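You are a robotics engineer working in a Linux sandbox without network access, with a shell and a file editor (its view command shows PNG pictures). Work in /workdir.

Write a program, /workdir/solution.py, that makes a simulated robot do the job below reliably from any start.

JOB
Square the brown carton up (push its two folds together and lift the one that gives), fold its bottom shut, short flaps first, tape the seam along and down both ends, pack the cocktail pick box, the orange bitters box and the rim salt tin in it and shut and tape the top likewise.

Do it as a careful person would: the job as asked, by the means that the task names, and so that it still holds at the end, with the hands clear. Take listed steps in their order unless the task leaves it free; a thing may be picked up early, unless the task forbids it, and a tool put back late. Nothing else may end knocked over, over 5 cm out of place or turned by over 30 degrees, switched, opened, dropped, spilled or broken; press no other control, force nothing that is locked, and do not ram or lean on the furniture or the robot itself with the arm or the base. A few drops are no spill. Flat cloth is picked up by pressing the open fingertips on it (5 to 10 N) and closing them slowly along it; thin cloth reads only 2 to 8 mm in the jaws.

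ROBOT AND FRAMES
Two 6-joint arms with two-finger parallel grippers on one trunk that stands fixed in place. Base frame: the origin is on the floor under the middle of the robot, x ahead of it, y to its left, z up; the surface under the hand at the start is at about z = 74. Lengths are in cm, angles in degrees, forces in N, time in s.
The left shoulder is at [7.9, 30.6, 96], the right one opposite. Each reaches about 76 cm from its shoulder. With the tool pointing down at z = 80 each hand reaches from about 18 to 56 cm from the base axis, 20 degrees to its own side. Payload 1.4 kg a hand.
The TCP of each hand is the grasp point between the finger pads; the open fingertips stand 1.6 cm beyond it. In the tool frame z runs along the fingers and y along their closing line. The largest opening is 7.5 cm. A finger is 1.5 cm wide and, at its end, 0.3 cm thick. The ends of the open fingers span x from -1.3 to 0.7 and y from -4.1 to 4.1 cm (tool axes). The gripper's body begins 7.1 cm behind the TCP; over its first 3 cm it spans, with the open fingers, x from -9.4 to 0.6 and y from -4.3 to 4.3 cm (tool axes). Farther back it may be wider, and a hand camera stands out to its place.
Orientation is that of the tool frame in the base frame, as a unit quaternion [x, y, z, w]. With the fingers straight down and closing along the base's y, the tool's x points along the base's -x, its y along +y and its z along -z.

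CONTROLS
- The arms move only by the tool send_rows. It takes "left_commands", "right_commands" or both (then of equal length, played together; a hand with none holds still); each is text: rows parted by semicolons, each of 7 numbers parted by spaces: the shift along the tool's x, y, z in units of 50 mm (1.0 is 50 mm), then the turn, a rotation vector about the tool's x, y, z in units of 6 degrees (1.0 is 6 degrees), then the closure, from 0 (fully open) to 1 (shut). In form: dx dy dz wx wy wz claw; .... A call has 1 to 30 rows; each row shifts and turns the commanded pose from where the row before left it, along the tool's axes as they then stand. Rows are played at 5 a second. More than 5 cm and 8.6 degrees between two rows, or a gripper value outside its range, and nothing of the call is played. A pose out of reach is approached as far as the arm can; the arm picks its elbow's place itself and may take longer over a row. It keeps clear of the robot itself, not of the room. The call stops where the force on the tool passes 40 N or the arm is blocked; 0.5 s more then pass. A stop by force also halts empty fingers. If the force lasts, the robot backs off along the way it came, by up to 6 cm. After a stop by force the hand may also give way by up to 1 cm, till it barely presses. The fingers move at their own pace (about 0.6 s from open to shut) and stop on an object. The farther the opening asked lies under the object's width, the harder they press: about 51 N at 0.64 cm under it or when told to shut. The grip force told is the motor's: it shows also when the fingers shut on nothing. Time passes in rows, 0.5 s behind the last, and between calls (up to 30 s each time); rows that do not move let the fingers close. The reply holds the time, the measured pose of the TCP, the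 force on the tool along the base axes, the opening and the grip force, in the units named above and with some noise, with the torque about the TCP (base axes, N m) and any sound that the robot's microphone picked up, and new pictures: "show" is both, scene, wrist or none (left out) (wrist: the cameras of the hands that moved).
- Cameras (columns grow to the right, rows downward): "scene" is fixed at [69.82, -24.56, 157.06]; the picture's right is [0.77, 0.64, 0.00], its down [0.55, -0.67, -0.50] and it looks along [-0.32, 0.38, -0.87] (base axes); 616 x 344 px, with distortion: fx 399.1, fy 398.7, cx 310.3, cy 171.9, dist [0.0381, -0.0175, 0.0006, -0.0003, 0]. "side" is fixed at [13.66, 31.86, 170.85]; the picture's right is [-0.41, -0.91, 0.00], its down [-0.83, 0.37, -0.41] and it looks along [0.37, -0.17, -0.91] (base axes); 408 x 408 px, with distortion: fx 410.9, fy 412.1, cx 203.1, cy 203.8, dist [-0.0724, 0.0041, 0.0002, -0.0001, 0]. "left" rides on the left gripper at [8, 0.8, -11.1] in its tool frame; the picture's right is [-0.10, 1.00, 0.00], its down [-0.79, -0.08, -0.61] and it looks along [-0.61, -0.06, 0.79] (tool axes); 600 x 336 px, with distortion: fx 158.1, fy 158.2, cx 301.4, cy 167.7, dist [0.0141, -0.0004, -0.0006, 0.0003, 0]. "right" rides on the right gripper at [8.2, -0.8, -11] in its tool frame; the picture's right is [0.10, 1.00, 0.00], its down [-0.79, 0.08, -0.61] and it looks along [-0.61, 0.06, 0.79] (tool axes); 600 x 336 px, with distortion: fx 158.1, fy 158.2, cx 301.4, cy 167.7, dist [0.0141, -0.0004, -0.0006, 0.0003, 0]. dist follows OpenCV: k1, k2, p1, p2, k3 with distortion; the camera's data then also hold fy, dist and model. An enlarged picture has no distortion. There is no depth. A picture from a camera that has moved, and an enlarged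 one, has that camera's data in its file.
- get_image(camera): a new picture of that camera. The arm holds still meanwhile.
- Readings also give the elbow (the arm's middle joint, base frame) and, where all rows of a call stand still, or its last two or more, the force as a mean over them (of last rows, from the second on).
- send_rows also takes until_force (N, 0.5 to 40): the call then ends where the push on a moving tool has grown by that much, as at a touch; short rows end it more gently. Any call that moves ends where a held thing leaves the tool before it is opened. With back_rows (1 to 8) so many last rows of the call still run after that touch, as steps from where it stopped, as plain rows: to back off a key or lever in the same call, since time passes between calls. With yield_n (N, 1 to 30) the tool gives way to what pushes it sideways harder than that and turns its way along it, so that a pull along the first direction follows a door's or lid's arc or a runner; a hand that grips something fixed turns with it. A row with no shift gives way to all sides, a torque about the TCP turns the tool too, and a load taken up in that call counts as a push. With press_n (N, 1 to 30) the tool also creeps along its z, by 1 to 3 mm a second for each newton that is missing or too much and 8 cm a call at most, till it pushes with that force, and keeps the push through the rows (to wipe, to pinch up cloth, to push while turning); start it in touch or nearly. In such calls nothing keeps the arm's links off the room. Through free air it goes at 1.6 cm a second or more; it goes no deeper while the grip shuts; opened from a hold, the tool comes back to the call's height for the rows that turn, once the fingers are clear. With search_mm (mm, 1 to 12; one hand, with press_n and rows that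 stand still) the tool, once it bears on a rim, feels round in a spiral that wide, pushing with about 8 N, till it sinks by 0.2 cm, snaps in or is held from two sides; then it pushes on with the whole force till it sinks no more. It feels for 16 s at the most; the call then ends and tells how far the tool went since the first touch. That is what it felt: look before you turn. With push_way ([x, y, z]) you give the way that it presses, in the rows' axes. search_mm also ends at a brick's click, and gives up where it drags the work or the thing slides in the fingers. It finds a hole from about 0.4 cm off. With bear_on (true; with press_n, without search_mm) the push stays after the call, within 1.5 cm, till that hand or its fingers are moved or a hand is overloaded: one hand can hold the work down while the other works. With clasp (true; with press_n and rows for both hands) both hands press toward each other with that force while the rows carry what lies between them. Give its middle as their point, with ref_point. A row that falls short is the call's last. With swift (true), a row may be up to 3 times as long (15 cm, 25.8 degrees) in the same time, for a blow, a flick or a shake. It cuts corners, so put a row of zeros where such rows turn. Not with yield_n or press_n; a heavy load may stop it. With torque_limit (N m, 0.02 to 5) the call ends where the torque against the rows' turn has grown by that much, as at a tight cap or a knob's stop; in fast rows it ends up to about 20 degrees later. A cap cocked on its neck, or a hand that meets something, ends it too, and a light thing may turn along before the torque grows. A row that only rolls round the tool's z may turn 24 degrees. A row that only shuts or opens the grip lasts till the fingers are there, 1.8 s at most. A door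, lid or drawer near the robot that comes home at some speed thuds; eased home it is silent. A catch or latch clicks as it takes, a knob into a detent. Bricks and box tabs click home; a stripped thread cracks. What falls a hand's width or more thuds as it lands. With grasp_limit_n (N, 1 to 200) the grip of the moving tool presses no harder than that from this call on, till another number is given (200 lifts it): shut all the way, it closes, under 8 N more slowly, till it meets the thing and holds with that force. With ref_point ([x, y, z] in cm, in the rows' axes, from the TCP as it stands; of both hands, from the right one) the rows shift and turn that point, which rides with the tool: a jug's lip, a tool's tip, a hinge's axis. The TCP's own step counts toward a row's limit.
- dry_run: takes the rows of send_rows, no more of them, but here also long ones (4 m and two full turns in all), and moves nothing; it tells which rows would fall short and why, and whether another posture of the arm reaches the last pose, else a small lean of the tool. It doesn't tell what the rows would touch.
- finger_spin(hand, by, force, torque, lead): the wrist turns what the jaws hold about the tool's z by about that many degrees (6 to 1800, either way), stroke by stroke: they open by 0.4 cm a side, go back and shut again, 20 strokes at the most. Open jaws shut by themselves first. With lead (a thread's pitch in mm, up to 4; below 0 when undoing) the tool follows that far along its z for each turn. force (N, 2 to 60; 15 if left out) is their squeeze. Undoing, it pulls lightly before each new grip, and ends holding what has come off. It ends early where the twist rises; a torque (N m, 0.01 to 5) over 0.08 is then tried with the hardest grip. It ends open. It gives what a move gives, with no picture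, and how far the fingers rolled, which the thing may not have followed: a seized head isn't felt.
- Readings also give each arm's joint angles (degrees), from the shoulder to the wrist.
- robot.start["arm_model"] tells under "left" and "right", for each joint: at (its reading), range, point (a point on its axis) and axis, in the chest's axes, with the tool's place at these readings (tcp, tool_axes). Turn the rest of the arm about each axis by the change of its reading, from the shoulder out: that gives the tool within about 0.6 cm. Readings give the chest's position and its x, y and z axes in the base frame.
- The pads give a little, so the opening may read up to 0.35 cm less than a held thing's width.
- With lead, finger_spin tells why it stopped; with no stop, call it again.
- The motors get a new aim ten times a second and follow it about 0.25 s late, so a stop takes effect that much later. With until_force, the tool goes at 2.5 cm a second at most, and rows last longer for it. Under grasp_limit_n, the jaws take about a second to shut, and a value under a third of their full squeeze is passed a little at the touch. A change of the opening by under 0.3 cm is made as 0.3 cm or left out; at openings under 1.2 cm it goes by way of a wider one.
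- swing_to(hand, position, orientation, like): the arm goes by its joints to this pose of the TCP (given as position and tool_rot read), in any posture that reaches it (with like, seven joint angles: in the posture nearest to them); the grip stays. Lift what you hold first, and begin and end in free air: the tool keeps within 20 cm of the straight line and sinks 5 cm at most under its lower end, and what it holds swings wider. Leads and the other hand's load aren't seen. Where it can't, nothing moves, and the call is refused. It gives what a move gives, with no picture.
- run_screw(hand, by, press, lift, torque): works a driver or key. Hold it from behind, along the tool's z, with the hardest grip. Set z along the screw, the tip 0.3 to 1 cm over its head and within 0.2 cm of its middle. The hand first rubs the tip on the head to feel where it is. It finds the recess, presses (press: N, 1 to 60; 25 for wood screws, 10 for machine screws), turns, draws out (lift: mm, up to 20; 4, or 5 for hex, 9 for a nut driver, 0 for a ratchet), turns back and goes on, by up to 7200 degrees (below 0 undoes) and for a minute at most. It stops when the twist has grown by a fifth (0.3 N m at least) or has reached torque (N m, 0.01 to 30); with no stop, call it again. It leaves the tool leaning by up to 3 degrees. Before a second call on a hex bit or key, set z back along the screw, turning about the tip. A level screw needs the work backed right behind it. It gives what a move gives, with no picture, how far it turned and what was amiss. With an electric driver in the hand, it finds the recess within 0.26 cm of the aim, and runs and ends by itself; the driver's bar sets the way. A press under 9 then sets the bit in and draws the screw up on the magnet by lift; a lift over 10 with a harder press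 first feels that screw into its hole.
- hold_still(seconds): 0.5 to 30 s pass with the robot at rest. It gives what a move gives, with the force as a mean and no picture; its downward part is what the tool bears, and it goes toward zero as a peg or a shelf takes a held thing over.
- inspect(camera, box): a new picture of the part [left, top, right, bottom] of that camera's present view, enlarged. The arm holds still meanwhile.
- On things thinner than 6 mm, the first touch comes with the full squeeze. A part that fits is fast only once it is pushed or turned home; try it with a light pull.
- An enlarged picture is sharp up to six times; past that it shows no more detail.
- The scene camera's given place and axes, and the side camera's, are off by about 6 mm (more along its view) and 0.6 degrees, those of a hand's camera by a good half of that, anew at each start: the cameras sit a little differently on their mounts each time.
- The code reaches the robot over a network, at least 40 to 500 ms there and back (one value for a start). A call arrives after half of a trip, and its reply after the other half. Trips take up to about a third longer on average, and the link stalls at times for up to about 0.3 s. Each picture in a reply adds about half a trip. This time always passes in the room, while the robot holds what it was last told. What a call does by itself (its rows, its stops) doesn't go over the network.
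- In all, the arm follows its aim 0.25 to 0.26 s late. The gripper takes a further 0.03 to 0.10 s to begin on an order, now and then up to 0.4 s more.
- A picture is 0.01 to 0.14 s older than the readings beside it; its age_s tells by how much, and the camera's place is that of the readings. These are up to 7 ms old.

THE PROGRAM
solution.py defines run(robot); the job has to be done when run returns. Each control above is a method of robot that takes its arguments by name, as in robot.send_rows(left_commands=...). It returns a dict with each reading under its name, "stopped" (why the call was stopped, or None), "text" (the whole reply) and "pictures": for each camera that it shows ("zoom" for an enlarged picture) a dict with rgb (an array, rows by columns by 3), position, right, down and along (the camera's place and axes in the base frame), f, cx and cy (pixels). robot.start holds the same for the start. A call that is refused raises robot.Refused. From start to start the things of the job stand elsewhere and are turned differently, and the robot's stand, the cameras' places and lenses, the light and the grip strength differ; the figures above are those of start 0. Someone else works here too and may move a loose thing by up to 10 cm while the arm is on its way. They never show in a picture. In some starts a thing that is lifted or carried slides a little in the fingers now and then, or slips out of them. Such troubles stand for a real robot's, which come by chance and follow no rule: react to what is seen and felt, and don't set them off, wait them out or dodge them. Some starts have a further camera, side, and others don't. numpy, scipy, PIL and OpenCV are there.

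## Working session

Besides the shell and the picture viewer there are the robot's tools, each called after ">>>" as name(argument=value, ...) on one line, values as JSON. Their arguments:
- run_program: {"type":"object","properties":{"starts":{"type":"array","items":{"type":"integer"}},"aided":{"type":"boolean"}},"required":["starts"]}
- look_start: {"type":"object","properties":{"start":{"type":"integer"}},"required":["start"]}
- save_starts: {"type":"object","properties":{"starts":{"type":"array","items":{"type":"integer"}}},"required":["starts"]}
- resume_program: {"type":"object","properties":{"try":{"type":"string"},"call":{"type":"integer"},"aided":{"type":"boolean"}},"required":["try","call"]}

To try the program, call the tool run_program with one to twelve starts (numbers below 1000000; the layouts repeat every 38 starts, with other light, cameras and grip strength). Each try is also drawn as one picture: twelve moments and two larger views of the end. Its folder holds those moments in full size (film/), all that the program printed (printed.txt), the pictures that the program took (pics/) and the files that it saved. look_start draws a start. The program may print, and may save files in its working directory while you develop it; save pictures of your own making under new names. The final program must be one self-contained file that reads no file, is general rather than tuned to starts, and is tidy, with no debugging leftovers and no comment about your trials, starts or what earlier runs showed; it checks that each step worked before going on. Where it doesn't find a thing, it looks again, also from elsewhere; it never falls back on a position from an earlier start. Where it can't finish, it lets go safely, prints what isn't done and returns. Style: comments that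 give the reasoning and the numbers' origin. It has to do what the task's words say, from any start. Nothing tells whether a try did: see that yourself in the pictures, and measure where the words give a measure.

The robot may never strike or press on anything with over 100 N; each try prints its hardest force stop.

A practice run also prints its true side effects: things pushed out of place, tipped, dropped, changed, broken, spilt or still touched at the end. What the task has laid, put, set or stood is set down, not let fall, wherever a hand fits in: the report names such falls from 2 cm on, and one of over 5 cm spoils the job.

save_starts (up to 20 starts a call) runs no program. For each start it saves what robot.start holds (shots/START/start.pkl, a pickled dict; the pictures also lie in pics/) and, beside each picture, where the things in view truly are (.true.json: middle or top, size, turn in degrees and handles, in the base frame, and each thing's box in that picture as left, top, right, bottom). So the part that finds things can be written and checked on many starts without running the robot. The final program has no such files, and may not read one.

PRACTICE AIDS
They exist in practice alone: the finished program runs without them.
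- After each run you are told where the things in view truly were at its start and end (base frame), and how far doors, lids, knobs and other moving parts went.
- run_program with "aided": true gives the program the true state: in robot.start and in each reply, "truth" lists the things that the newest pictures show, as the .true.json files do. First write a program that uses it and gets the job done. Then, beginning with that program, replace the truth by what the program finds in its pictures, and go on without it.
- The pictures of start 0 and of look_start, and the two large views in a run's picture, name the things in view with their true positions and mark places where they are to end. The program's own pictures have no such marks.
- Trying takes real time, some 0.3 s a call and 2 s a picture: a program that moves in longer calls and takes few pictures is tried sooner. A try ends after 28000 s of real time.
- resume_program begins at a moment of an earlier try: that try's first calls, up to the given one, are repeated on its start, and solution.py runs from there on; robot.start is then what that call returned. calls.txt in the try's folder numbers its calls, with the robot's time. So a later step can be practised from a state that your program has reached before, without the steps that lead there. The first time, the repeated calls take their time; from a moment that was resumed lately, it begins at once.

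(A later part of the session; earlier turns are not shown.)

```bash
cd /workdir && cat src/e_paths.py src/f_rig.py src/g_bench.py
```

```text
# ---------------------------------------------------------------- paths

class Trouble(Exception):
    """A step cannot be done or has not worked."""


def gap_between(a, radii_a, b, radii_b):
    """The least gap between two sets of balls. One product gives all the squares, as aa + bb - 2 ab."""
    def padded(p):
        return np.concatenate([p, dot(p, p)[..., None], np.ones_like(p[..., :1])], -1, dtype=np.float32)

    apart = padded(a) @ np.swapaxes(padded(b)[..., [0, 1, 2, 4, 3]] * np.float32([-2, -2, -2, 1, 1]), -1, -2).copy()
    np.sqrt(np.abs(apart, out=apart), out=apart)
    apart -= np.float32(radii_a[:, None] + radii_b)
    return apart.min((-1, -2))


def own_gap(body, balls):
    """The room between an arm's far end and the trunk, the other shoulder, its own upper arm and its forearm."""
    def part(inner, outer):
        mine = (body.part >= inner) & (body.part <= outer)
        return balls[..., mine, :], body.radii[mine]

    far, radii = part(2, 8)
    return np.minimum.reduce([(gaps(far, TRUNK + SHOULDER[OTHER[body.arm.hand]]) - radii).min(-1) - .4, gap_between(*part(0, 1), *part(3, 8)) - 1.6,
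                              gap_between(*part(2, 2), *part(5, 8)) + 1.5])


def stride(a, b, degrees=2.):
    return np.linspace(a, b, 2 + int(np.abs((b - a) * (1, 1, 1, .6, .6, .5)).max() / degrees))


def route(start, goal, room, wanted, random):
    """A list of postures from start to goal along which room(q) keeps up to what is wanted.

    Two random trees are grown toward each other, and the path is then shortened.
    """
    ends = np.array([start, goal])
    at_ends = np.minimum(room(ends), wanted) - .15

    def free(a, b):
        """The part of the straight way from a to b that is free. Near a tight end, less room will do."""
        q = stride(a, b)
        need = np.minimum(wanted, (at_ends + .08 * np.maximum(norm(q[:, None] - ends) - 4, 0)).min(1))
        blocked = np.flatnonzero(room(q) < need)
        return (q[max(blocked[0] - 2, 0)], False) if len(blocked) else (b, True)

    def grow(tree, target):
        branch = min(tree, key=lambda branch: norm(branch[-1] - target))
        reached, arrived = free(branch[-1], target)
        if arrived or norm(reached - branch[-1]) > 3:
            tree.append(branch + [reached])
        return arrived

    trees = [[start]], [[goal]]
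    for turn in range(500):
        mine, other = trees[::-1] if turn % 2 else trees
        if turn:
            near = mine[random.integers(len(mine))][-1]
            grow(mine, np.clip(near + random.normal(0, 25, 6) - (0, 10, 10, 0, 0, 0), LOW + 9, HIGH - 9))
        if grow(other, mine[-1][-1]):
            break
    else:
        return None
    path = trees[0][-1] + trees[1][-1][-2::-1]
    for _ in range(40 * (len(path) > 2)):
        if len(path) > 2:
            i, j = sorted(random.choice(len(path) - 1, 2, replace=False))
            a, b = [path[k] + random.random() * (path[k + 1] - path[k]) for k in (i, j)]
            if free(path[i], path[j + 1])[1]:
                path[i + 1:j + 1] = []
            elif free(a, b)[1]:
                path[i + 1:j + 1] = [a, b]
    return path


# ---------------------------------------------------------------- the robot

class Blocked(Trouble):
    """A move was cut short."""


class Rig:
    """The robot, commanded by true postures and by the forces that its hands are to exert."""

    def __init__(self, robot):
        self.robot, self.reply, self.heard = robot, robot.start, ""
        self.arms = {hand: Arm(hand, FAULTS) for hand in HANDS}
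        self.seats = {camera: np.zeros(6) for camera in ("scene", "side") if camera in robot.start["pictures"]}
        self.width = {hand: WIDE for hand in HANDS}
        self.command, self.aim, self.borne = {}, {}, {hand: [] for hand in HANDS}
        self.take_up()
        self.doubtful = set()

    def read(self, hand):
        """The motors' angles."""
        turn = Rotation.from_quat(self.reply[hand + "_tool_rot"]).as_matrix()
        return Arm(hand).joints(pose(self.reply[hand + "_position"], turn))

    def posture(self, hand):
        return self.read(hand) + self.arms[hand].misreading(self.read(hand))

    def tool(self, hand):
        return self.arms[hand].tool(self.posture(hand))

    def opening(self, hand):
        return self.reply[hand + "_width"]

    def upward_force(self, hand):
        return self.reply[hand + "_ft_force"][2]

    def take_up(self, hands=HANDS):
        """After a stop, the robot's commanded pose is where the hand is."""
        for hand in hands:
            self.command[hand], self.aim[hand] = self.read(hand), self.posture(hand)

    def mend_command(self, hand):
        """A hand that rests off its aim in free air shows that a stop has left its command elsewhere."""
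        miss = inv(self.arms[hand].tool(self.aim[hand])) @ self.tool(hand)
        if norm(place(miss)) < .4 and norm(rotvec(miss)) < 3:
            self.doubtful.discard(hand)
        if hand in self.doubtful:
            note('mend', hand, place(miss), rotvec(miss))
            self.command[hand] = self.command[hand] + self.posture(hand) - self.aim[hand]
            self.move({hand: [self.aim[hand]]})

    def recalibrate(self, faults, seats):
        self.arms, self.seats = {hand: Arm(hand, faults[hand]) for hand in HANDS}, seats
        self.aim = {hand: self.posture(hand) for hand in HANDS}

    def view(self, camera, reply=None):
        picture = (reply or self.robot.get_image(camera=camera))["pictures"][camera]
        stance = {hand: (self.read(hand), self.opening(hand)) for hand in HANDS}
        return View(camera, picture, stance).settle(self.arms, self.seats)

    def move(self, paths, speed=8., loads=None, widths=None, rest=1, **options):
        """Take the hands through their postures in step, at up to speed cm/s, then rest for some rows.

        loads gives a hand's (point on the tool, force) pairs, and widths its opening; forces and
        openings may differ from posture to posture. The soft joints are led by what they will give.
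        """
        orders = {}
        for hand, q in paths.items():
            arm, q = self.arms[hand], np.array(q)
            torques = arm.torques(q, [(6, *load) for load in (loads or {}).get(hand, []) + self.borne[hand]])
            motors = np.clip(q - arm.misreading(q) + torques * (SOFTNESS + arm.flex), LOW + 1, HIGH - 1)
            order = np.column_stack([motors, np.zeros(len(q)) + (widths or {}).get(hand, self.width[hand])])
            orders[hand] = np.vstack([order] + rest * [order[-1]])
        self.drive(orders, speed, options)
        self.aim.update({hand: np.array(q[-1]) for hand, q in paths.items()})

    def drive(self, orders, speed, options):
        """Play tables of the motors' angles and the jaws' opening."""
        orders = paced({hand: np.vstack([[*self.command[hand], self.width[hand]], order]) for hand, order in orders.items()}, speed)
        for hand, order in orders.items():
            self.command[hand], self.width[hand] = order[-1, :6], order[-1, 6]
        for done in range(0, max(map(len, orders.values())) - 1, 30):
            text = {hand + "_commands": ";".join(" ".join(f"{v:.6f}" for v in row) for row in rows_of(hand, order[done:done + 31]))
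                    for hand, order in orders.items()}
            if reason := self.send(**text, **options):
                self.take_up(orders)
                if "left the tool" in reason and not any(self.borne[hand] for hand in orders if f"{hand} hand" in reason):
                    # Card that merely slides between the fingers counts as lost, too.
                    done += int(re.search(r"\d+|$", reason)[0] or 1)
                    self.drive({hand: order[done:] for hand, order in orders.items()}, speed, options)
                    return
                self.doubtful.update(orders)
                raise Blocked(reason)

    def send(self, **arguments):
        """Returns why the call was cut short, if it was."""
        try:
            self.reply = self.robot.send_rows(**arguments)
        except self.robot.Refused as refusal:
            return str(refusal)
        self.heard += str(self.reply.get("heard", ""))
        return " ".join(str(value) for key, value in self.reply.items() if value and (key == "stopped" or "out of reach" in key))


def rows_of(hand, order):
    tools = Arm(hand).tool(order[:, :6])
    steps = inv(tools[:-1]) @ tools[1:]
    return np.column_stack([place(steps) / 5, rotvec(steps) / 6, np.clip(1 - order[1:, 6] / WIDE, 0, 1)])


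def paced(orders, speed):
    """The orders, cut into rows of a fifth of a second at that speed, none longer than the robot allows (5 cm, 8.6 degrees)."""
    effort = 0
    for hand, order in orders.items():
        # A degree at the shoulder moves the hand by about 0.6 cm, one at the wrist by about 0.3 cm.
        swing = norm(np.diff(order, axis=0) * (.6, .6, .45, .35, .35, .3, 0))
        effort = np.maximum(effort, np.maximum(swing, 5 * norm(rows_of(hand, order)[:, :3])))
    counts = np.ceil(effort * 5 / speed + 1e-6)
    times = np.concatenate([[0]] + [k + np.arange(1, n + 1) / n for k, n in enumerate(counts)])
    while True:
        cut = {hand: np.column_stack([np.interp(times, range(len(order)), column) for column in order.T]) for hand, order in orders.items()}
        rows = np.array([rows_of(*item) for item in cut.items()])
        long = np.flatnonzero(((norm(rows[..., :3]) > .98) | (norm(rows[..., 3:6]) > 1.4)).any(0))
        if not len(long):
            return cut
        times = np.insert(times, long + 1, (times[long] + times[long + 1]) / 2)


# ---------------------------------------------------------------- the workbench

# Drawn back over their shoulders, the arms hide little of the table.
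PARKED = vec(-8, -25, 112, 62, 0, 0)
# The room that a ball likes to have: little at a fingertip, whose place is known best.
ROOM = np.concatenate([np.full((PART_OF < 4).sum(), 2.), np.clip(.3 + .1 * norm(HAND[:, :3] - TIP), 0, 1.5)])
GUARDED = RADII + .7 * (PART_OF < 5)  # the robot stops its links well short of the other arm's
STEPS = np.s_
ENOUGH = .2  # the least share of the room and the leeway it likes with which a move is made
FAIR = .45  # with this share, no better place for the work is looked for


def aligned_to(x, z):
    """The turn that takes a tool's x and z to these directions."""
    return pose(r=np.column_stack([x, np.cross(z, x), z]))


DOWN = aligned_to(-EX, -EZ)


def any_way(tilts):
    """Turns of the tool, with its axis so far from straight down."""
    toward, tilt, roll = choices(range(0, 360, 30), tilts, range(0, 360, 30))
    return rz(toward) @ ry(tilt) @ rz(roll) @ DOWN


def table_of(steps):
    """A list over steps of poses over options, as one table [option, step]."""
    return np.stack(np.broadcast_arrays(*steps), -3).reshape(-1, len(steps), 4, 4)


class Stroke:
    """The ways in which a hand might do its part of a step, in the frame of the thing it works on.

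    tools[option, step] are the hand's poses, and for each step there is the thing's model, the
    jaws' opening and the force that the point touch exerts. So many balls of each finger as
    touching says may meet the thing and the table. liking ranks options that all have room.
    grasps numbers the options by how the hand holds the thing, and lines by the line in which it
    pushes, which two hands must share. With slack, the hand may come that much nearer.
    """

    def __init__(self, tools, scenes, widths=0., forces=(0, 0, 0), touch=TIP, touching=2, liking=0., cargo=NOTHING,
                 grasps=0, lines=0, slack=0.):
        options, steps = tools.shape[:2]
        self.widths, self.forces = np.zeros(steps) + widths, np.zeros((steps, 3)) + forces
        self.scenes, self.touch, self.cargo, self.slack = scenes, touch, cargo, slack
        self.shy = np.ones(len(RADII) + len(cargo), bool)
        self.shy[len(RADII):] = False
        for finger in (6, 7):
            self.shy[np.flatnonzero(PART_OF == finger)[:touching]] = False
        mine = np.flatnonzero(PART_OF >= 4)
        merit = np.ones(options)
        for step in np.random.default_rng(0).permutation(steps):
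            left = merit > ENOUGH
            room = gaps(at(tools[left, step], hand_balls(self.widths[step])), scenes[step]) - HAND[:, 3] + slack
            through = room.min(1) < -.8  # more than the balls stand out from the real finger
            merit[left] = np.minimum(merit[left], (room / ROOM[mine])[:, self.shy[mine]].min(1)) * ~through
        keep = merit > ENOUGH
        self.tools, self.merit, self.liking = tools[keep], merit[keep], (np.zeros(options) + liking)[keep]
        self.grasps, self.lines = (np.zeros(options, int) + grasps)[keep], (np.zeros(options) + lines)[keep]


class Plan:
    """One option of a stroke, for one arm, with the thing in the given frame (or frames, step by step)."""

    def __init__(self, hand, stroke, option, frames, merit, balls):
        self.hand, self.stroke, self.tools, self.merit = hand, stroke, stroke.tools[option], merit
        self.frames, self.grasp, self.line = np.broadcast_to(frames, self.tools.shape), stroke.grasps[option], stroke.lines[option]
        self.liking, self.balls, self.radii = stroke.liking[option], balls, np.append(GUARDED, stroke.cargo[:, 3])
        self.extra_force = np.zeros(3)

    def forces(self):
        return (self.frames[:, :3, :3] @ self.stroke.forces[..., None])[..., 0] + self.extra_force


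def liked(result):
    merit, plans = result
    return merit + sum(plan.liking for plan in plans)


def best_pair(plans, others):
    """The best two plans, for different hands, that can be played together, and their merit."""
    if len(plans) > len(others):
        merit, pair = best_pair(others, plans)
        return merit, pair[::-1]
    best = -1, -1, ()
    if plans:
        balls = np.array([other.balls for other in others], np.float32)
        merits, likings, lines = np.array([(other.merit, other.liking, other.line) for other in others]).T
        for plan in plans:
            hopeful = np.flatnonzero((np.minimum(plan.merit, merits) + plan.liking + likings > best[0] + .02) & (lines == plan.line))
            if len(hopeful):
                apart = gap_between(plan.balls, plan.radii, balls[hopeful], others[0].radii).min(1)
                merit = np.minimum(np.minimum(plan.merit, merits[hopeful]), (apart - 1) / 2.5)
                score = np.where(merit > ENOUGH, merit + plan.liking + likings[hopeful], -1)
                if score.max() > best[0]:
                    best = score.max(), merit[score.argmax()], (plan, others[hopeful[score.argmax()]])
    return best[1:]


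class Bench:
    """What stands where, and how the hands move among it."""

    def __init__(self, rig):
        self.rig, self.random = rig, np.random.default_rng(0)
        self.poses, self.models, self.walls, self.off_table = {}, dict(MODELS), [], []
        self.cargo, self.held, self.packed = {hand: NOTHING for hand in HANDS}, {}, {}
        self.folds, self.side, self.homes = dict(opening=2, upper=OPEN, lower=OPEN), 1, {}

    def solids(self, *left_out):
        return [part for name, t in self.poses.items() if name not in left_out for part in moved(t, self.models[name])]

    def body(self, hand):
        return Body(self.rig.arms[hand], self.rig.opening(hand), self.cargo[hand])

    def plans(self, hand, stroke, frames, things=(CARTON,), most=120):
        """The stroke's options that the arm can follow, best first. The things are those it works with."""
        arm = self.rig.arms[hand]
        frames = np.broadcast_to(frames, stroke.tools.shape[1:])
        some = np.unique(np.linspace(0, len(frames) - 1, 6).round().astype(int))
        options = np.arange(len(stroke.tools))
        for step in some[[0, -1]]:
            options = options[arm.leeway(arm.joints(frames[step] @ stroke.tools[options, step])) > 8 * ENOUGH]
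        q = arm.joints(frames @ stroke.tools[options])
        merit = np.minimum(stroke.merit[options], arm.leeway(q).min(1) / 8)
        merit[(np.abs(np.diff(q, axis=1)) > 40).any((1, 2))] = 0
        picks = np.argsort(-merit - stroke.liking[options] - .3 * (options * .618 % 1))  # mixed, so as not to be all alike
        picks = picks[merit[picks] > ENOUGH][:most]
        if not len(picks):
            return []
        q, options = q[picks], options[picks]
        body = Body(arm, stroke.widths[some], stroke.cargo)
        balls = body.balls(q[:, some])
        room = gaps(balls, self.solids(*things) + self.walls + CEILING)
        room[..., stroke.shy] = np.minimum(room, balls[..., 2] - TABLE)[..., stroke.shy]
        for i in {0, len(some) // 2, len(some) - 1}:
            thing, links = moved(frames[some[i]], stroke.scenes[some[i]]), body.part < 4
            slack = 3 * stroke.slack  # the links' balls are coarser than the hand's
            room[:, i, links] = np.minimum(room[:, i, links], gaps(balls[:, i, links], thing) + slack)
        room = (room - body.radii) / np.append(ROOM, np.ones(len(stroke.cargo)))
        merit = np.minimum.reduce([merit[picks], room[..., body.part > 0].min((1, 2)), own_gap(body, balls).min(1) / 2.5])
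        if stroke.forces.any():  # the robot judges the postures that it is told, not those that it takes
            led = q + arm.torques(q, [(6, stroke.touch, (frames[:, :3, :3] @ stroke.forces[..., None])[..., 0])]) * (SOFTNESS + arm.flex)
            told = own_gap(Body(arm), Body(arm).balls(led[:, norm(stroke.forces).argmax()]))
            merit = np.minimum.reduce([merit, (arm.leeway(led).min(1) + 3) / 8, told / 2])
        return [Plan(hand, stroke, options[i], frames, merit[i], balls[i])
                for i in np.argsort(-merit - stroke.liking[options]) if merit[i] > ENOUGH]

    def room(self, hand):
        """The function that tells how much room the arm has in a posture."""
        body, other = self.body(hand), self.body(OTHER[hand])
        there, solids = other.balls(self.rig.aim[OTHER[hand]]), self.solids() + self.walls + TABLE_TOP + CEILING

        def room(q):
            balls = body.balls(q)
            return np.minimum.reduce([(gaps(balls, solids) - body.radii)[..., body.part > 0].min(-1), own_gap(body, balls) + 1,
                                      gap_between(balls, body.radii, there, other.radii)])
        return room

    def go(self, hand, goal, speed=22., wanted=3.):
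        if np.abs(goal - self.rig.aim[hand]).max() < .05:
            return
        path = route(self.rig.aim[hand], goal, self.room(hand), wanted, self.random)
        if path is None:
            raise Trouble(f"the {hand} arm finds no free way")
        self.rig.move({hand: np.repeat(path[1:], 2, 0)}, speed)  # a row's pause at each bend
        self.rig.mend_command(hand)

    def grip(self, widths, **options):
        widths = {hand: width for hand, width in widths.items() if abs(width - self.rig.width[hand]) > .01}
        if widths:
            self.rig.move({hand: [self.rig.aim[hand]] for hand in widths}, widths=widths, rest=4, **options)

    def postures(self, plan):
        return self.rig.arms[plan.hand].joints(plan.frames @ plan.tools)

    def lag(self, plan, step):
        """The way from the hand's working point to where the plan has it at that step."""
        return at(plan.frames[step] @ plan.tools[step], plan.stroke.touch) - at(self.rig.tool(plan.hand), plan.stroke.touch)

    def stand_by(self, hand, plan=None):
        """Draw the arm back, out of the plan's way, with its camera toward the carton as far as may be."""
        toward = angle(*(place(self.poses[CARTON]) - MOUNT[hand])[1::-1])
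        lean, turn = choices((0, 25, 45), np.arange(0, 130, 10) * (1 if hand == LEFT else -1))
        q = PARKED + np.outer(toward - PARKED[0] + turn, (1, 0, 0, 0, 0, 0)) + np.outer(lean, (0, 1, -.5, 0, 0, 0))
        q = q[self.rig.arms[hand].leeway(q) > 5]
        body, room = self.body(hand), self.room(hand)(q)
        if plan:
            room = np.minimum(room, gap_between(body.balls(q)[:, None], body.radii, plan.balls, plan.radii).min(1) / 2)
        self.go(hand, q[np.minimum(room, 3.5).argmax()])

    def draw_back(self):
        for hand in 2 * HANDS:  # either may be in the other's way
            with contextlib.suppress(Trouble):
                self.stand_by(hand)

    def back_out(self, hands):
        """Withdraw the hands along their fingers; together, or one would shove what is between them."""
        paths = {}
        for hand in hands:
            arm, body = self.rig.arms[hand], self.body(hand)
            q = arm.joints(self.rig.tool(hand) @ shift(0, 0, -np.arange(9.)))
            free = np.cumprod((arm.leeway(q[1:]) > 0) & (own_gap(body, body.balls(q[1:])) > 0))
            paths[hand] = q[np.cumsum(free)]
        with contextlib.suppress(Blocked):
            self.grip({hand: 5 for hand in hands if hand not in self.held and .2 < self.rig.width[hand] < 5})
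            self.rig.move(paths, 5)

    @contextlib.contextmanager
    def attempt(self, plans):
        """For moves whose outcome is looked at afterward: if one is cut short, the hands draw back."""
        try:
            yield
        except Blocked as reason:
            note('BLOCKED', reason, ctruth())
            self.back_out([plan.hand for plan in plans])
            self.draw_back()

    def clear_way(self, plan):
        other = self.body(OTHER[plan.hand])
        if gap_between(plan.balls, plan.radii, other.balls(self.rig.aim[other.arm.hand]), other.radii).min() < 5:
            self.stand_by(other.arm.hand, plan)

    def ready(self, *plans):
        """Bring the hands to the beginnings of their plans, and an idle hand out of the way."""
        self.grip({plan.hand: plan.stroke.widths[0] for plan in plans if plan.stroke.widths[0] < self.rig.width[plan.hand]})
        self.clear_way(plans[0])
        for plan in plans:
            self.go(plan.hand, self.postures(plan)[0])
        self.grip({plan.hand: plan.stroke.widths[0] for plan in plans})

    def play(self, plans, part=STEPS[1:], speed=5., **options):
        """Play that part of the plans' steps."""
        self.rig.move({plan.hand: self.postures(plan)[part] for plan in plans}, speed,
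                      {plan.hand: [(plan.stroke.touch, plan.forces()[part])] for plan in plans},
                      {plan.hand: plan.stroke.widths[part] for plan in plans}, **options)

    def follow(self, plans, part):
        """Play the steps one by one against an unknown resistance. The wrists give 1 cm to about 2.5 N."""
        plans = [copy.copy(plan) for plan in plans]
        for step in np.arange(len(plans[0].tools))[part]:
            self.play(plans, [step], rest=0)
            note('follow', step, *[vec(norm(self.lag(plan, step)), norm(plan.extra_force)) for plan in plans], ctruth())
            for plan in plans:
                plan.extra_force = plan.extra_force + 2 * self.lag(plan, step)
                if norm(plan.extra_force) > 14:
                    raise Blocked(f"the {plan.hand} hand is held back")
```

```bash
cd /workdir && cat src/i_carton.py src/j_square.py
```

```text
# ---------------------------------------------------------------- keeping track of the carton

def set_carton(bench, frame=None, **folds):
    """Note where the carton is and how it is folded (the arguments of carton_model)."""
    bench.folds.update(folds)
    bench.models[CARTON] = carton_model(**bench.folds)
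    if frame is not None:
        bench.poses[CARTON] = frame


def turn_frame(bench, turn):
    """Count the carton's walls from its other side, if the turn is 180 degrees."""
    set_carton(bench, bench.poses[CARTON] @ rz(turn), upper=np.roll(bench.folds["upper"], turn // 90))


def pictures(bench):
    return [bench.rig.view(camera) for camera in (*bench.rig.seats, *HANDS)]


def look(bench, flaps=(), skew=1., alternatives=()):
    """Find the carton anew, with the angles of these upper flaps; skew is the doubt about its squareness.

    The alternatives are other ways in which it may stand or be folded. A flap seen against the
    carton has no outline, so an alternative has to match clearly better than what is expected.
    """
    views, others, results = pictures(bench), bench.solids(CARTON), []
    spread = [2, 2, 8, skew] + [10 if i in flaps else .01 for i in range(4)]

    def try_out(frame, opening, upper, lower, doubt=.05):
        x, share, count = fit(lambda x: moved(slid(frame, x), carton_model(opening + x[3], upper + x[4:], lower)),
                              spread, views, others)
        results.append((share * (count > 40) - doubt, slid(frame, x), dict(opening=opening + x[3], upper=upper + x[4:], lower=lower)))

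    states = [{"frame": bench.poses[CARTON], **bench.folds, **change} for change in (dict(doubt=0), *alternatives)]
    for state in states:
        try_out(**state)
    toppled = [states[0] | dict(frame=resting(bench, bench.poses[CARTON] @ turned(turn)), doubt=.05) for turn in quarter_turns(bench)]
    for state in states + toppled:
        if max(map(first, results)) < .55:
            level = pose(r=state["frame"][:3, :3])
            model = moved(level, carton_model(state["opening"], state["upper"], state["lower"]))
            for guess in guesses(model, views, place(state["frame"]), 22, range(-88, 89, 8), others):
                try_out(**state | dict(frame=guess @ level))
    if flaps:  # every fold gets its turn in the place that was found
        found = max(results, key=first)[1]
        for state in states:
            try_out(**state | dict(frame=found))
    share, frame, folds = max(results, key=first)
    note('look', vec(*map(first, results)) * 10, (place(frame) - place(bench.poses[CARTON]))[:2], folds['opening'], folds['upper'][list(flaps)], cerr(frame, folds['opening']))
    if share < .35:
        raise Trouble("the carton does not look as it should")
    set_carton(bench, frame, **folds)
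    return views


def lowest(frames, points):
    return at(frames, points)[..., 2].min(-1)


def resting(bench, frame):
    return shift(0, 0, TABLE - lowest(frame, edge_points(bench.models[CARTON]))) @ frame


def quarter_turns(bench):
    """The rotation vectors, in the carton's frame, that lay it on each of its upright faces."""
    up, inward = bench.poses[CARTON][2, :3], [EZ, -EZ] + [wall_frame(i, bench.folds["opening"])[:3, 0] for i in range(4)]
    return [unit(np.cross(way, up)) * np.degrees(np.arccos(way @ up)) for way in inward if abs(way @ up) < .5]


def upright(bench):
    return bench.poses[CARTON][2, 2] > .5


def spots(bench, frame, turns, room=2.):
    """Places where the carton, level as in this frame and turned by the turns, stands free; the nearest first."""
    x, y, turn = choices(np.arange(20, 63, 1.5 * room), np.arange(-45, 46, 1.5 * room), turns)
    frames = shift(x, y, frame[2, 3]) @ rz(turn) @ pose(r=frame[:3, :3])
    frames = frames[np.argsort(norm(place(frames) - place(frame)) + np.abs(wrap(turn)) / 8)]
    frames = frames[steady(bench, frames)]
    return frames[carton_room(bench, frames) > room]


def steady(bench, frames):
    return gaps(at(frames, edge_points(bench.models[CARTON][:4])[::4]), bench.off_table).min(-1) > 0


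def carton_room(bench, frames, model=None):
    return gaps(at(frames, edge_points(model or bench.models[CARTON])[::5]), bench.solids(CARTON) + bench.walls + TRUNK).min(-1)


def best_of(candidates, judges, good=.85):
    """The candidate whose worst merit is highest, and that merit. The longer the search, the less counts as good."""
    best, judges = (None, ENOUGH), list(judges)
    for tried, candidate in enumerate(candidates):
        worst = 1
        for judge in judges:
            worst = min(worst, judge(candidate))
            if worst <= best[1]:
                judges.insert(0, judges.pop(judges.index(judge)))  # it is likely to turn down the next one too
                break
        else:
            best = candidate, worst
        if best[1] >= max(good - tried / 4000, ENOUGH + .1):
            break
    return best


def best_plan(bench, stroke, frames, hands=HANDS, **options):
    """The merit of the best plan for either hand, and that plan, in a tuple."""
    plans = [plan for hand in hands for plan in bench.plans(hand, stroke, frames, **options)[:1]]
    best = max(plans, key=lambda plan: plan.merit + plan.liking, default=None)
    return (best.merit, (best,)) if best else (-1, ())


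def both_plans(bench, strokes, frames, most=60):
    """The merit of the best plans for the left and the right hand's stroke, and those plans."""
    right = bench.plans(RIGHT, strokes[1], frames, most=most)
    return best_pair(right and bench.plans(LEFT, strokes[0], frames, most=most), right)


def begin(bench, planner, what, **doubts):
    """Bring the hands to the carton, and see that it has stayed put meanwhile. Returns their plans."""
    for _ in range(3):
        frame = bench.poses[CARTON]
        merit, plans = planner(frame)
        if not plans:
            raise Trouble(f"the hands cannot get at the carton to {what}")
        note(what, merit, [plan.hand for plan in plans])
        bench.ready(*plans)
        look(bench, **doubts)
        change = bench.poses[CARTON] @ inv(frame)
        if max(norm(place(change @ t) - place(t)) for _, t in moved(frame, bench.models[CARTON])) < 1.2:
            for plan in plans:
                plan.frames = change @ plan.frames
            return plans
        bench.back_out([plan.hand for plan in plans])
    raise Trouble("the carton does not stay put")


# ---------------------------------------------------------------- carrying the carton

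CARRYING = np.array([0, 1] + 11 * [2] + [1, 0])  # step by step: clear of the carton, at it, holding it


def tips_at(x, y, z, turn):
    """The tool, turned so, with the fingertips at that point."""
    return shift(x, y, z) @ turn @ pose(-TIP)


@functools.cache
def gripping_turns():
    """The turns in which shut fingers hold on a wall whose normal is x, and how they are liked.

    The pads grip it head on, and the fingers' backs at a flat angle. In between, the smooth nails slide on it.
    """
    around, slant, toward = np.hstack([choices(range(0, 360, 30), [13], range(0, 360, 30)),
                                       choices(range(0, 360, 15), (48, 55, 62), (65, 90, 115, 245, 270, 295))])
    return rx(around) @ ry(slant - 90) @ rz(toward) @ DOWN, (slant < 45) / 15 - np.abs(slant - 55) / 1000


def pinch(bench, wall, point, scenes):
    """Press a wall, level with the point. Until flaps brace it, more than a few newtons shear the carton.

    From about 15 N on, the fingertips dig into the card and the wrists give way sideways.
    """
    (turns, liking), frame = gripping_turns(), wall_frame(wall, bench.folds["opening"])
    across = unit(place(frame))
    touch = place(frame) + point - across * (point @ frame[:3, 0]) / (across @ frame[:3, 0])
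    force = (7 if max(*bench.folds["upper"], *bench.folds["lower"]) > 60 else 4.5) + 1.2 * len(bench.packed)
    tools = [pose(touch, frame[:3, :3]) @ tips_at(-gap, 0, 0, turns) for gap in (2.5, .35, .35)]
    return Stroke(table_of(tools)[:, CARRYING], scenes, forces=np.outer(CARRYING == 2, -force * across), liking=liking)


def carrier(bench, turn=np.zeros(3)):
    """The planner for carrying the carton between both hands from one frame to another.

    It is pinched toward the side that is to be on top, so that its own weight swings it by the
    turn. Friction stops the swing short; so the carton lands as if it rolled over an edge.
    """
    model, points = bench.models[CARTON], edge_points(bench.models[CARTON])
    before, after, beyond_ = (bench.poses[CARTON] @ turned(np.outer((0, 1, 1.07), turn)))[:, 2, :3]
    point = beyond_ * (4.8, 7.5, 3.2)
    swings = pose(point) @ turned(-np.outer(np.interp(range(len(CARRYING)), (3, 9), (1, 0)), turn)) @ pose(-point)
    walls = [wall for wall in range(4) if np.abs([before, after] @ wall_frame(wall, bench.folds["opening"])[:3, 0]).max() < .5]
    pinches = {wall: pinch(bench, wall, point, [moved(swing, model) for swing in swings]) for wall in walls}

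    def plan(start, goal):
        held, back = start @ inv(swings[0]), start[:3, :3] @ after * (1, 1, 0)
        way = np.concatenate([[held], between(held, pose(3.5 * back) @ goal, 7)])
        for height in (1.5, 7):
            lifted = shift(0, 0, np.maximum.accumulate(TABLE + height - lowest(way @ swings[3:-4], points))) @ way
            if carton_room(bench, lifted @ swings[3:-4]).min() > min(1, carton_room(bench, start) - .1):
                landing = pose(2.5 * back + 1.5 * EZ) @ goal
                frames = np.concatenate([3 * [held], lifted, [landing], 3 * [shift(0, 0, -.15) @ goal]])
                return max([both_plans(bench, (pinches[wall], pinches[(wall + 2) % 4]), frames) for wall in walls], key=liked)
        return -1, ()
    return plan


def carry(bench, planner):
    plans = begin(bench, planner, "carry it")
    with bench.attempt(plans):
        bench.play(plans, STEPS[:3], speed=3)
        note(ctruth())
        bench.play(plans, STEPS[3:-3], speed=7)
        note(ctruth())
        bench.play(plans, STEPS[-3:-2], speed=4)
        bench.play(plans, STEPS[-2:], speed=4)
    start, goal = bench.poses[CARTON], resting(bench, plans[0].frames[-1])
    set_carton(bench, goal)
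    look(bench, skew=5, alternatives=[dict(frame=start)])


def next_stop(bench, carrying, goal):
    """Where the wrists cannot turn the carton as far as the goal in one go, it is set down on the way."""
    frame = bench.poses[CARTON]
    legs = [lambda stop: carrying(frame, stop)[0], lambda stop: carrying(stop, goal)[0]]
    if legs[0](goal) > .3:
        return goal
    stops = spots(bench, between(frame, goal, 2)[0], range(-40, 41, 5))[:1500]
    stop, _ = best_of(stops, legs, .6)
    return best_of(stops, legs[:1], FAIR)[0] if stop is None else stop


def position(bench, planning):
    """Unless a step can be done where the carton is, carry it to where it can. planning(bench) is its planner."""
    for _ in range(5):
        frame, planner, carrying = bench.poses[CARTON], planning(bench), carrier(bench)
        if (merit := planner(frame)[0]) > FAIR:
            break
        goal, better = best_of(spots(bench, frame, range(-90, 91, 10)),
                               [lambda goal: planner(goal)[0], lambda goal: carrying(goal, goal)[0] + .2], .7)
        note('position', merit, better, goal is not None and (place(goal)[:2], round(heading(goal, 1) - 90), round(heading(frame, 1) - 90)))
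        if goal is None or better < merit + .1:
            break
        if (stop := next_stop(bench, carrying, goal)) is None:
            break
        carry(bench, lambda start: carrying(start, stop))
    return planning(bench)


def tipping(bench):
    """The planner for a quarter turn that raises the end which is to be shut; about the carton's length, if that does it."""
    frame = bench.poses[CARTON]
    turns = [turn for turn in quarter_turns(bench) if (frame @ turned(turn) - frame)[2, 2] > .5]
    carriers = [(turned(turn), carrier(bench, turn)) for turn in [turn for turn in turns if abs(turn[1]) > 45] or turns]

    def plan(start):
        goals = [(carrying, resting(bench, start @ turn)) for turn, carrying in carriers]
        return max([carrying(start, goal) for carrying, goal in goals if steady(bench, goal) and carton_room(bench, goal) > 1],
                   key=liked, default=(-1, ()))
    return plan


def stand_up(bench):
    for _ in range(6):
        if upright(bench):
            return
        carry(bench, position(bench, tipping))
    raise Trouble("the carton does not stand up")


# ---------------------------------------------------------------- squaring up
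# These strokes are laid out on the table under the carton's lower long wall, with y along the
# flat carton. Its left fold lies on the table; the right one stands 0.6 cm off it, and gives.

RIGHT_CREASE = vec(0, -10.5, THICK)
AJAR, STOP = 8, 135  # from which opening on the carton gives easily, and how far it opens
FEELING, GIVING, RELEASE = 1, 10, 4  # the step that feels the table, the steps until the flat has given, and those of letting go
TIP_CORNERS = np.array([(x, y, 0) for x in (-.6, .6) for y in (-.3, .3)])
SIDE = {LEFT: 1, RIGHT: -1}
LEADING = {hand: TIP + (.6, -.3 * SIDE[hand], 0) for hand in HANDS}


def in_the_fold(hand, y, z, yaw, pitch, lean, roll=0):
    """The tool with a corner of its tip in the middle of a fold."""
    side = SIDE[hand]
    return shift(0, y, z) @ ry(pitch) @ rz(side * yaw) @ rx(-side * lean) @ DOWN @ rz(-side * roll) @ pose(-LEADING[hand])


def folds_at(opening):
    """Where the folds are, as (y, z). Past square, the carton rocks up on its right crease."""
    left = RIGHT_CREASE + at(rx(max(opening - 90, 0)), 21 * EY)
    right = RIGHT_CREASE + at(rx(-min(opening, 90)), -15 * EY)
    return left[1:], right[1:]


def pointed_turns(hand):
    """The turns in which one corner of the tip leads, and the others leave room for the groove of the fold as it turns."""
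    turns = np.array(choices(range(-30, 61, 15), range(-75, 31, 15), (28, 36, 45, 55), range(-30, 61, 15)))
    _, y, z = at(in_the_fold(hand, 0, 0, *turns), TIP + TIP_CORNERS).T
    behind, ridges = SIDE[hand] * y, at(in_the_fold(hand, 0, 0, *turns), RIDGES)
    pointed = (np.sort(behind, 0)[1] > .15) & (angle(SIDE[hand] * ridges[..., 1], ridges[..., 2]).min(1) > 16)
    return turns[:, pointed & (z.min(0) > -.4) & ((z + {LEFT: 1.2, RIGHT: .7}[hand] * behind).min(0) > -.01)]


def forked_turns():
    """The turns in which the right hand's open fingers are one above the other, the upper one a little ahead."""
    turns = np.array(choices((-15, 10, 30, 50), range(-45, 16, 15), (48, 58, 68), (-25, 0, 25, 50)))
    x, y, z = in_the_fold(RIGHT, 0, 0, *turns)[:, :3, 1].T
    return turns[:, (np.abs(x) < .45) & (np.abs(angle(y, z) - 28) < 12)]


@functools.cache
def squeeze(hand, start, height):
    """Push on the folds, lift the right one, and follow the folds as they near each other.

    The flat walls are only 0.3 cm out of line, so it gives only to a hard push just between its two
    layers, the right tip at that height. Heights up to 0 count from touching the table.
    Where the right fold has risen already, its groove is too narrow to aim at, and the open jaws take it.
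    The creases spring back by a third, so the carton is pressed to its stop.
    """
    forked, openings = start >= AJAR, [start] * 7 + [opening for opening in (10, 20, 35, 50, 70, 90, 105, 120, STOP) if opening > start]
    openings += [120, 105, 90, 90]
    lefts, rights = np.array([folds_at(opening) for opening in openings]).transpose(1, 0, 2)
    pushes = np.interp(openings, (10, 20, 35, 120, STOP), (24, 12, 6, 5, 10))
    pushes[:6], pushes[-RELEASE:] = (0, 0, 0, 0, 0, 1), 0
    lefts[-1], rights[-1] = (13.5, 3), (-14, 17.5)
    lefts[:7] = [(11.7, 3), (11.7, -1.1), (11.7, .9), (11.1, .9)] + 3 * [(11, 0)]
    if forked:
        rights += [(np.interp(opening, (35, 50, 70, 90), (2.8, 1.8, .9, .3)), -.6) for opening in openings]
        rights[:5] += np.outer((5, 5, 5, 3, 1.5), (-cos(start / 2), sin(start / 2)))
    else:
        rights[:7] = [(-26.7, 3), (-26.7, -1.1)] + [(y, height) for y in (-26.7, -26.3, -26, -24.5, -25)]
    turns = forked_turns() if forked and hand == RIGHT else pointed_turns(hand)
    floor = -at(in_the_fold(hand, 0, 0, *turns), TIP + TIP_CORNERS)[..., 2].min(1)
    table, tools, scenes, forces = pose(ahead_of_middle(start)) @ inv(LYING), [], [], []
    for opening, push, *tips in zip(openings, pushes, lefts, rights):
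        mine, other = tips[::SIDE[hand]]
        z = mine[1] + floor if mine[1] <= 0 else np.maximum(mine[1], floor + .15)  # a tip that is pushed along the table jams
        tools.append(table @ in_the_fold(hand, mine[0], z, *turns))
        rocked = pose(RIGHT_CREASE) @ rx(max(opening - 90, 0)) @ pose(-RIGHT_CREASE)
        scenes.append(moved(table @ rocked @ LYING @ pose(-ahead_of_middle(opening)), carton_model(opening)))
        bearing = .2 * (mine[1] <= 0) * EZ  # on the table, lest the tip ride up
        forces.append(push * (vec(0, *unit(other - mine)) - bearing) @ LYING[:3, :3])
    return Stroke(table_of(tools), scenes, 2.6 * (forked and hand == RIGHT), forces, LEADING[hand], 4 + 2 * forked,
                  turns[1] / 300 - turns[3] / 300 - np.abs(turns[2] - 45) / 100)


def feel_table(bench, plans):
    """Correct the plans by the height at which their fingertips seem to be when they touch the table."""
    probes = aloft = [copy.copy(plan) for plan in plans]
    for rise in [1.7] + 7 * [-.21]:
        for probe in aloft:
            probe.frames = shift(0, 0, rise) @ probe.frames
        if aloft:
            bench.play(probes, [FEELING], speed=4)
        aloft = [probe for probe in aloft if bench.rig.upward_force(probe.hand) < 7]  # the joints' friction shows as up to 4 N
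    for plan in plans:
        error = lowest(bench.rig.tool(plan.hand), TIP + TIP_CORNERS) + bench.rig.upward_force(plan.hand) / 200 - TABLE  # the links give
        note('felt', plan.hand, error, bench.rig.reply[plan.hand + '_ft_force'])
        if abs(error) > .9:
            raise Blocked("a fingertip does not meet the table where it should")
        plan.frames = shift(0, 0, error) @ plan.frames


@functools.cache
def drag(hand, opening):
    """The pads at the fingers' ends press the carton flat, and take it along."""
    turn, clear = any_way([13]), 3.5 + 15 * sin(opening)
    way, x, y = choices(range(len(turn)), (-9, -4, 0, 4, 9), (6, 13))
    heights = np.array([clear] + 8 * [.9] + [clear])
    return Stroke(table_of([inv(LYING) @ tips_at(x, SIDE[hand] * y, z, turn[way.astype(int)]) for z in heights]),
                  len(heights) * [carton_model(2)], forces=np.outer(-7 * (heights < 2), LYING[2, :3]), liking=(y - np.abs(x)) / 60)


def opened(bench, frame, opening):
    """The carton's frame once it has opened that far, with its lower wall where it is."""
    return frame @ pose(ahead_of_middle(bench.folds["opening"]) - ahead_of_middle(opening))


def squeezing(bench, frame, height=.9):
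    merit, plans = both_plans(bench, [squeeze(hand, min(round(bench.folds["opening"]), 90), height) for hand in HANDS], frame)
    room = min(carton_room(bench, opened(bench, frame, opening), carton_model(opening)) for opening in (45, 90))
    return min(merit, room / 1.5), plans


def dragging(bench, start, goal):
    way = between(start, goal, 7)
    if carton_room(bench, way).min() < min(.8, carton_room(bench, start) - .1):
        return -1, ()
    return both_plans(bench, [drag(hand, round(bench.folds["opening"])) for hand in HANDS], np.concatenate([[start, start], way, [goal]]))


def slide_clear(bench):
    """Slide the carton to where both hands can get at its folds, if they cannot here."""
    for _ in range(3):
        frame = bench.poses[CARTON]
        if (merit := squeezing(bench, frame)[0]) > FAIR:
            return
        goal, better = best_of(spots(bench, frame, range(-50, 51, 10), 1.2),
                               [lambda goal: squeezing(bench, goal)[0], lambda goal: dragging(bench, frame, goal)[0] + .2])
        note('slide', merit, better, place(frame), goal is not None and (place(goal), wrap(heading(goal, 1) - heading(frame, 1))))
        if goal is None or better < merit + .15:
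            return
        plans = begin(bench, lambda start: dragging(bench, start, goal), "slide it")
        with bench.attempt(plans):
            bench.play(plans, STEPS[:2], speed=4)
            bench.follow(plans, STEPS[2:-1])
            bench.play(plans, STEPS[-2:])
        set_carton(bench, plans[0].frames[-1])
        look(bench, skew=bench.folds["opening"] / 2, alternatives=[dict(frame=frame)])


def open_out(bench, height, seconds):
    """One try at squeezing the lying carton open."""
    flat = bench.folds["opening"] < AJAR
    plans = begin(bench, lambda frame: squeezing(bench, frame, height), "square it up")
    with bench.attempt(plans):
        feel_table(bench, plans[:1 + flat])
        bench.play(plans, STEPS[FEELING + 1:GIVING if flat else 7], speed=4)
        note(ctruth())
        if flat and norm(np.subtract(*[at(bench.rig.tool(hand), LEADING[hand]) for hand in HANDS])) > 35:
            bench.play(plans, [*range(GIVING - 1, FEELING + 1, -1), 0], speed=4)  # it has risen as one plate
        else:
            bench.play(plans, STEPS[GIVING if flat else 7:-RELEASE])
            bench.rig.robot.hold_still(seconds=seconds)  # the creases set with time
            note(ctruth())
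            bench.play(plans, STEPS[-RELEASE:], speed=7)
    look(bench, skew=10, alternatives=[dict(frame=opened(bench, bench.poses[CARTON], opening), opening=opening) for opening in (88, 15, 40, 65)])


def square_up(bench):
    seconds = 3
    for height in (.9, 1.1, .7, 1, .55, 1.3, .8):
        if bench.folds["opening"] < 50:
            slide_clear(bench)
        open_out(bench, height, seconds)
        if bench.folds["opening"] > 80:
            return
        if bench.folds["opening"] > 65:
            seconds = min(3 * seconds, 30)
    raise Trouble("the carton does not open")
```

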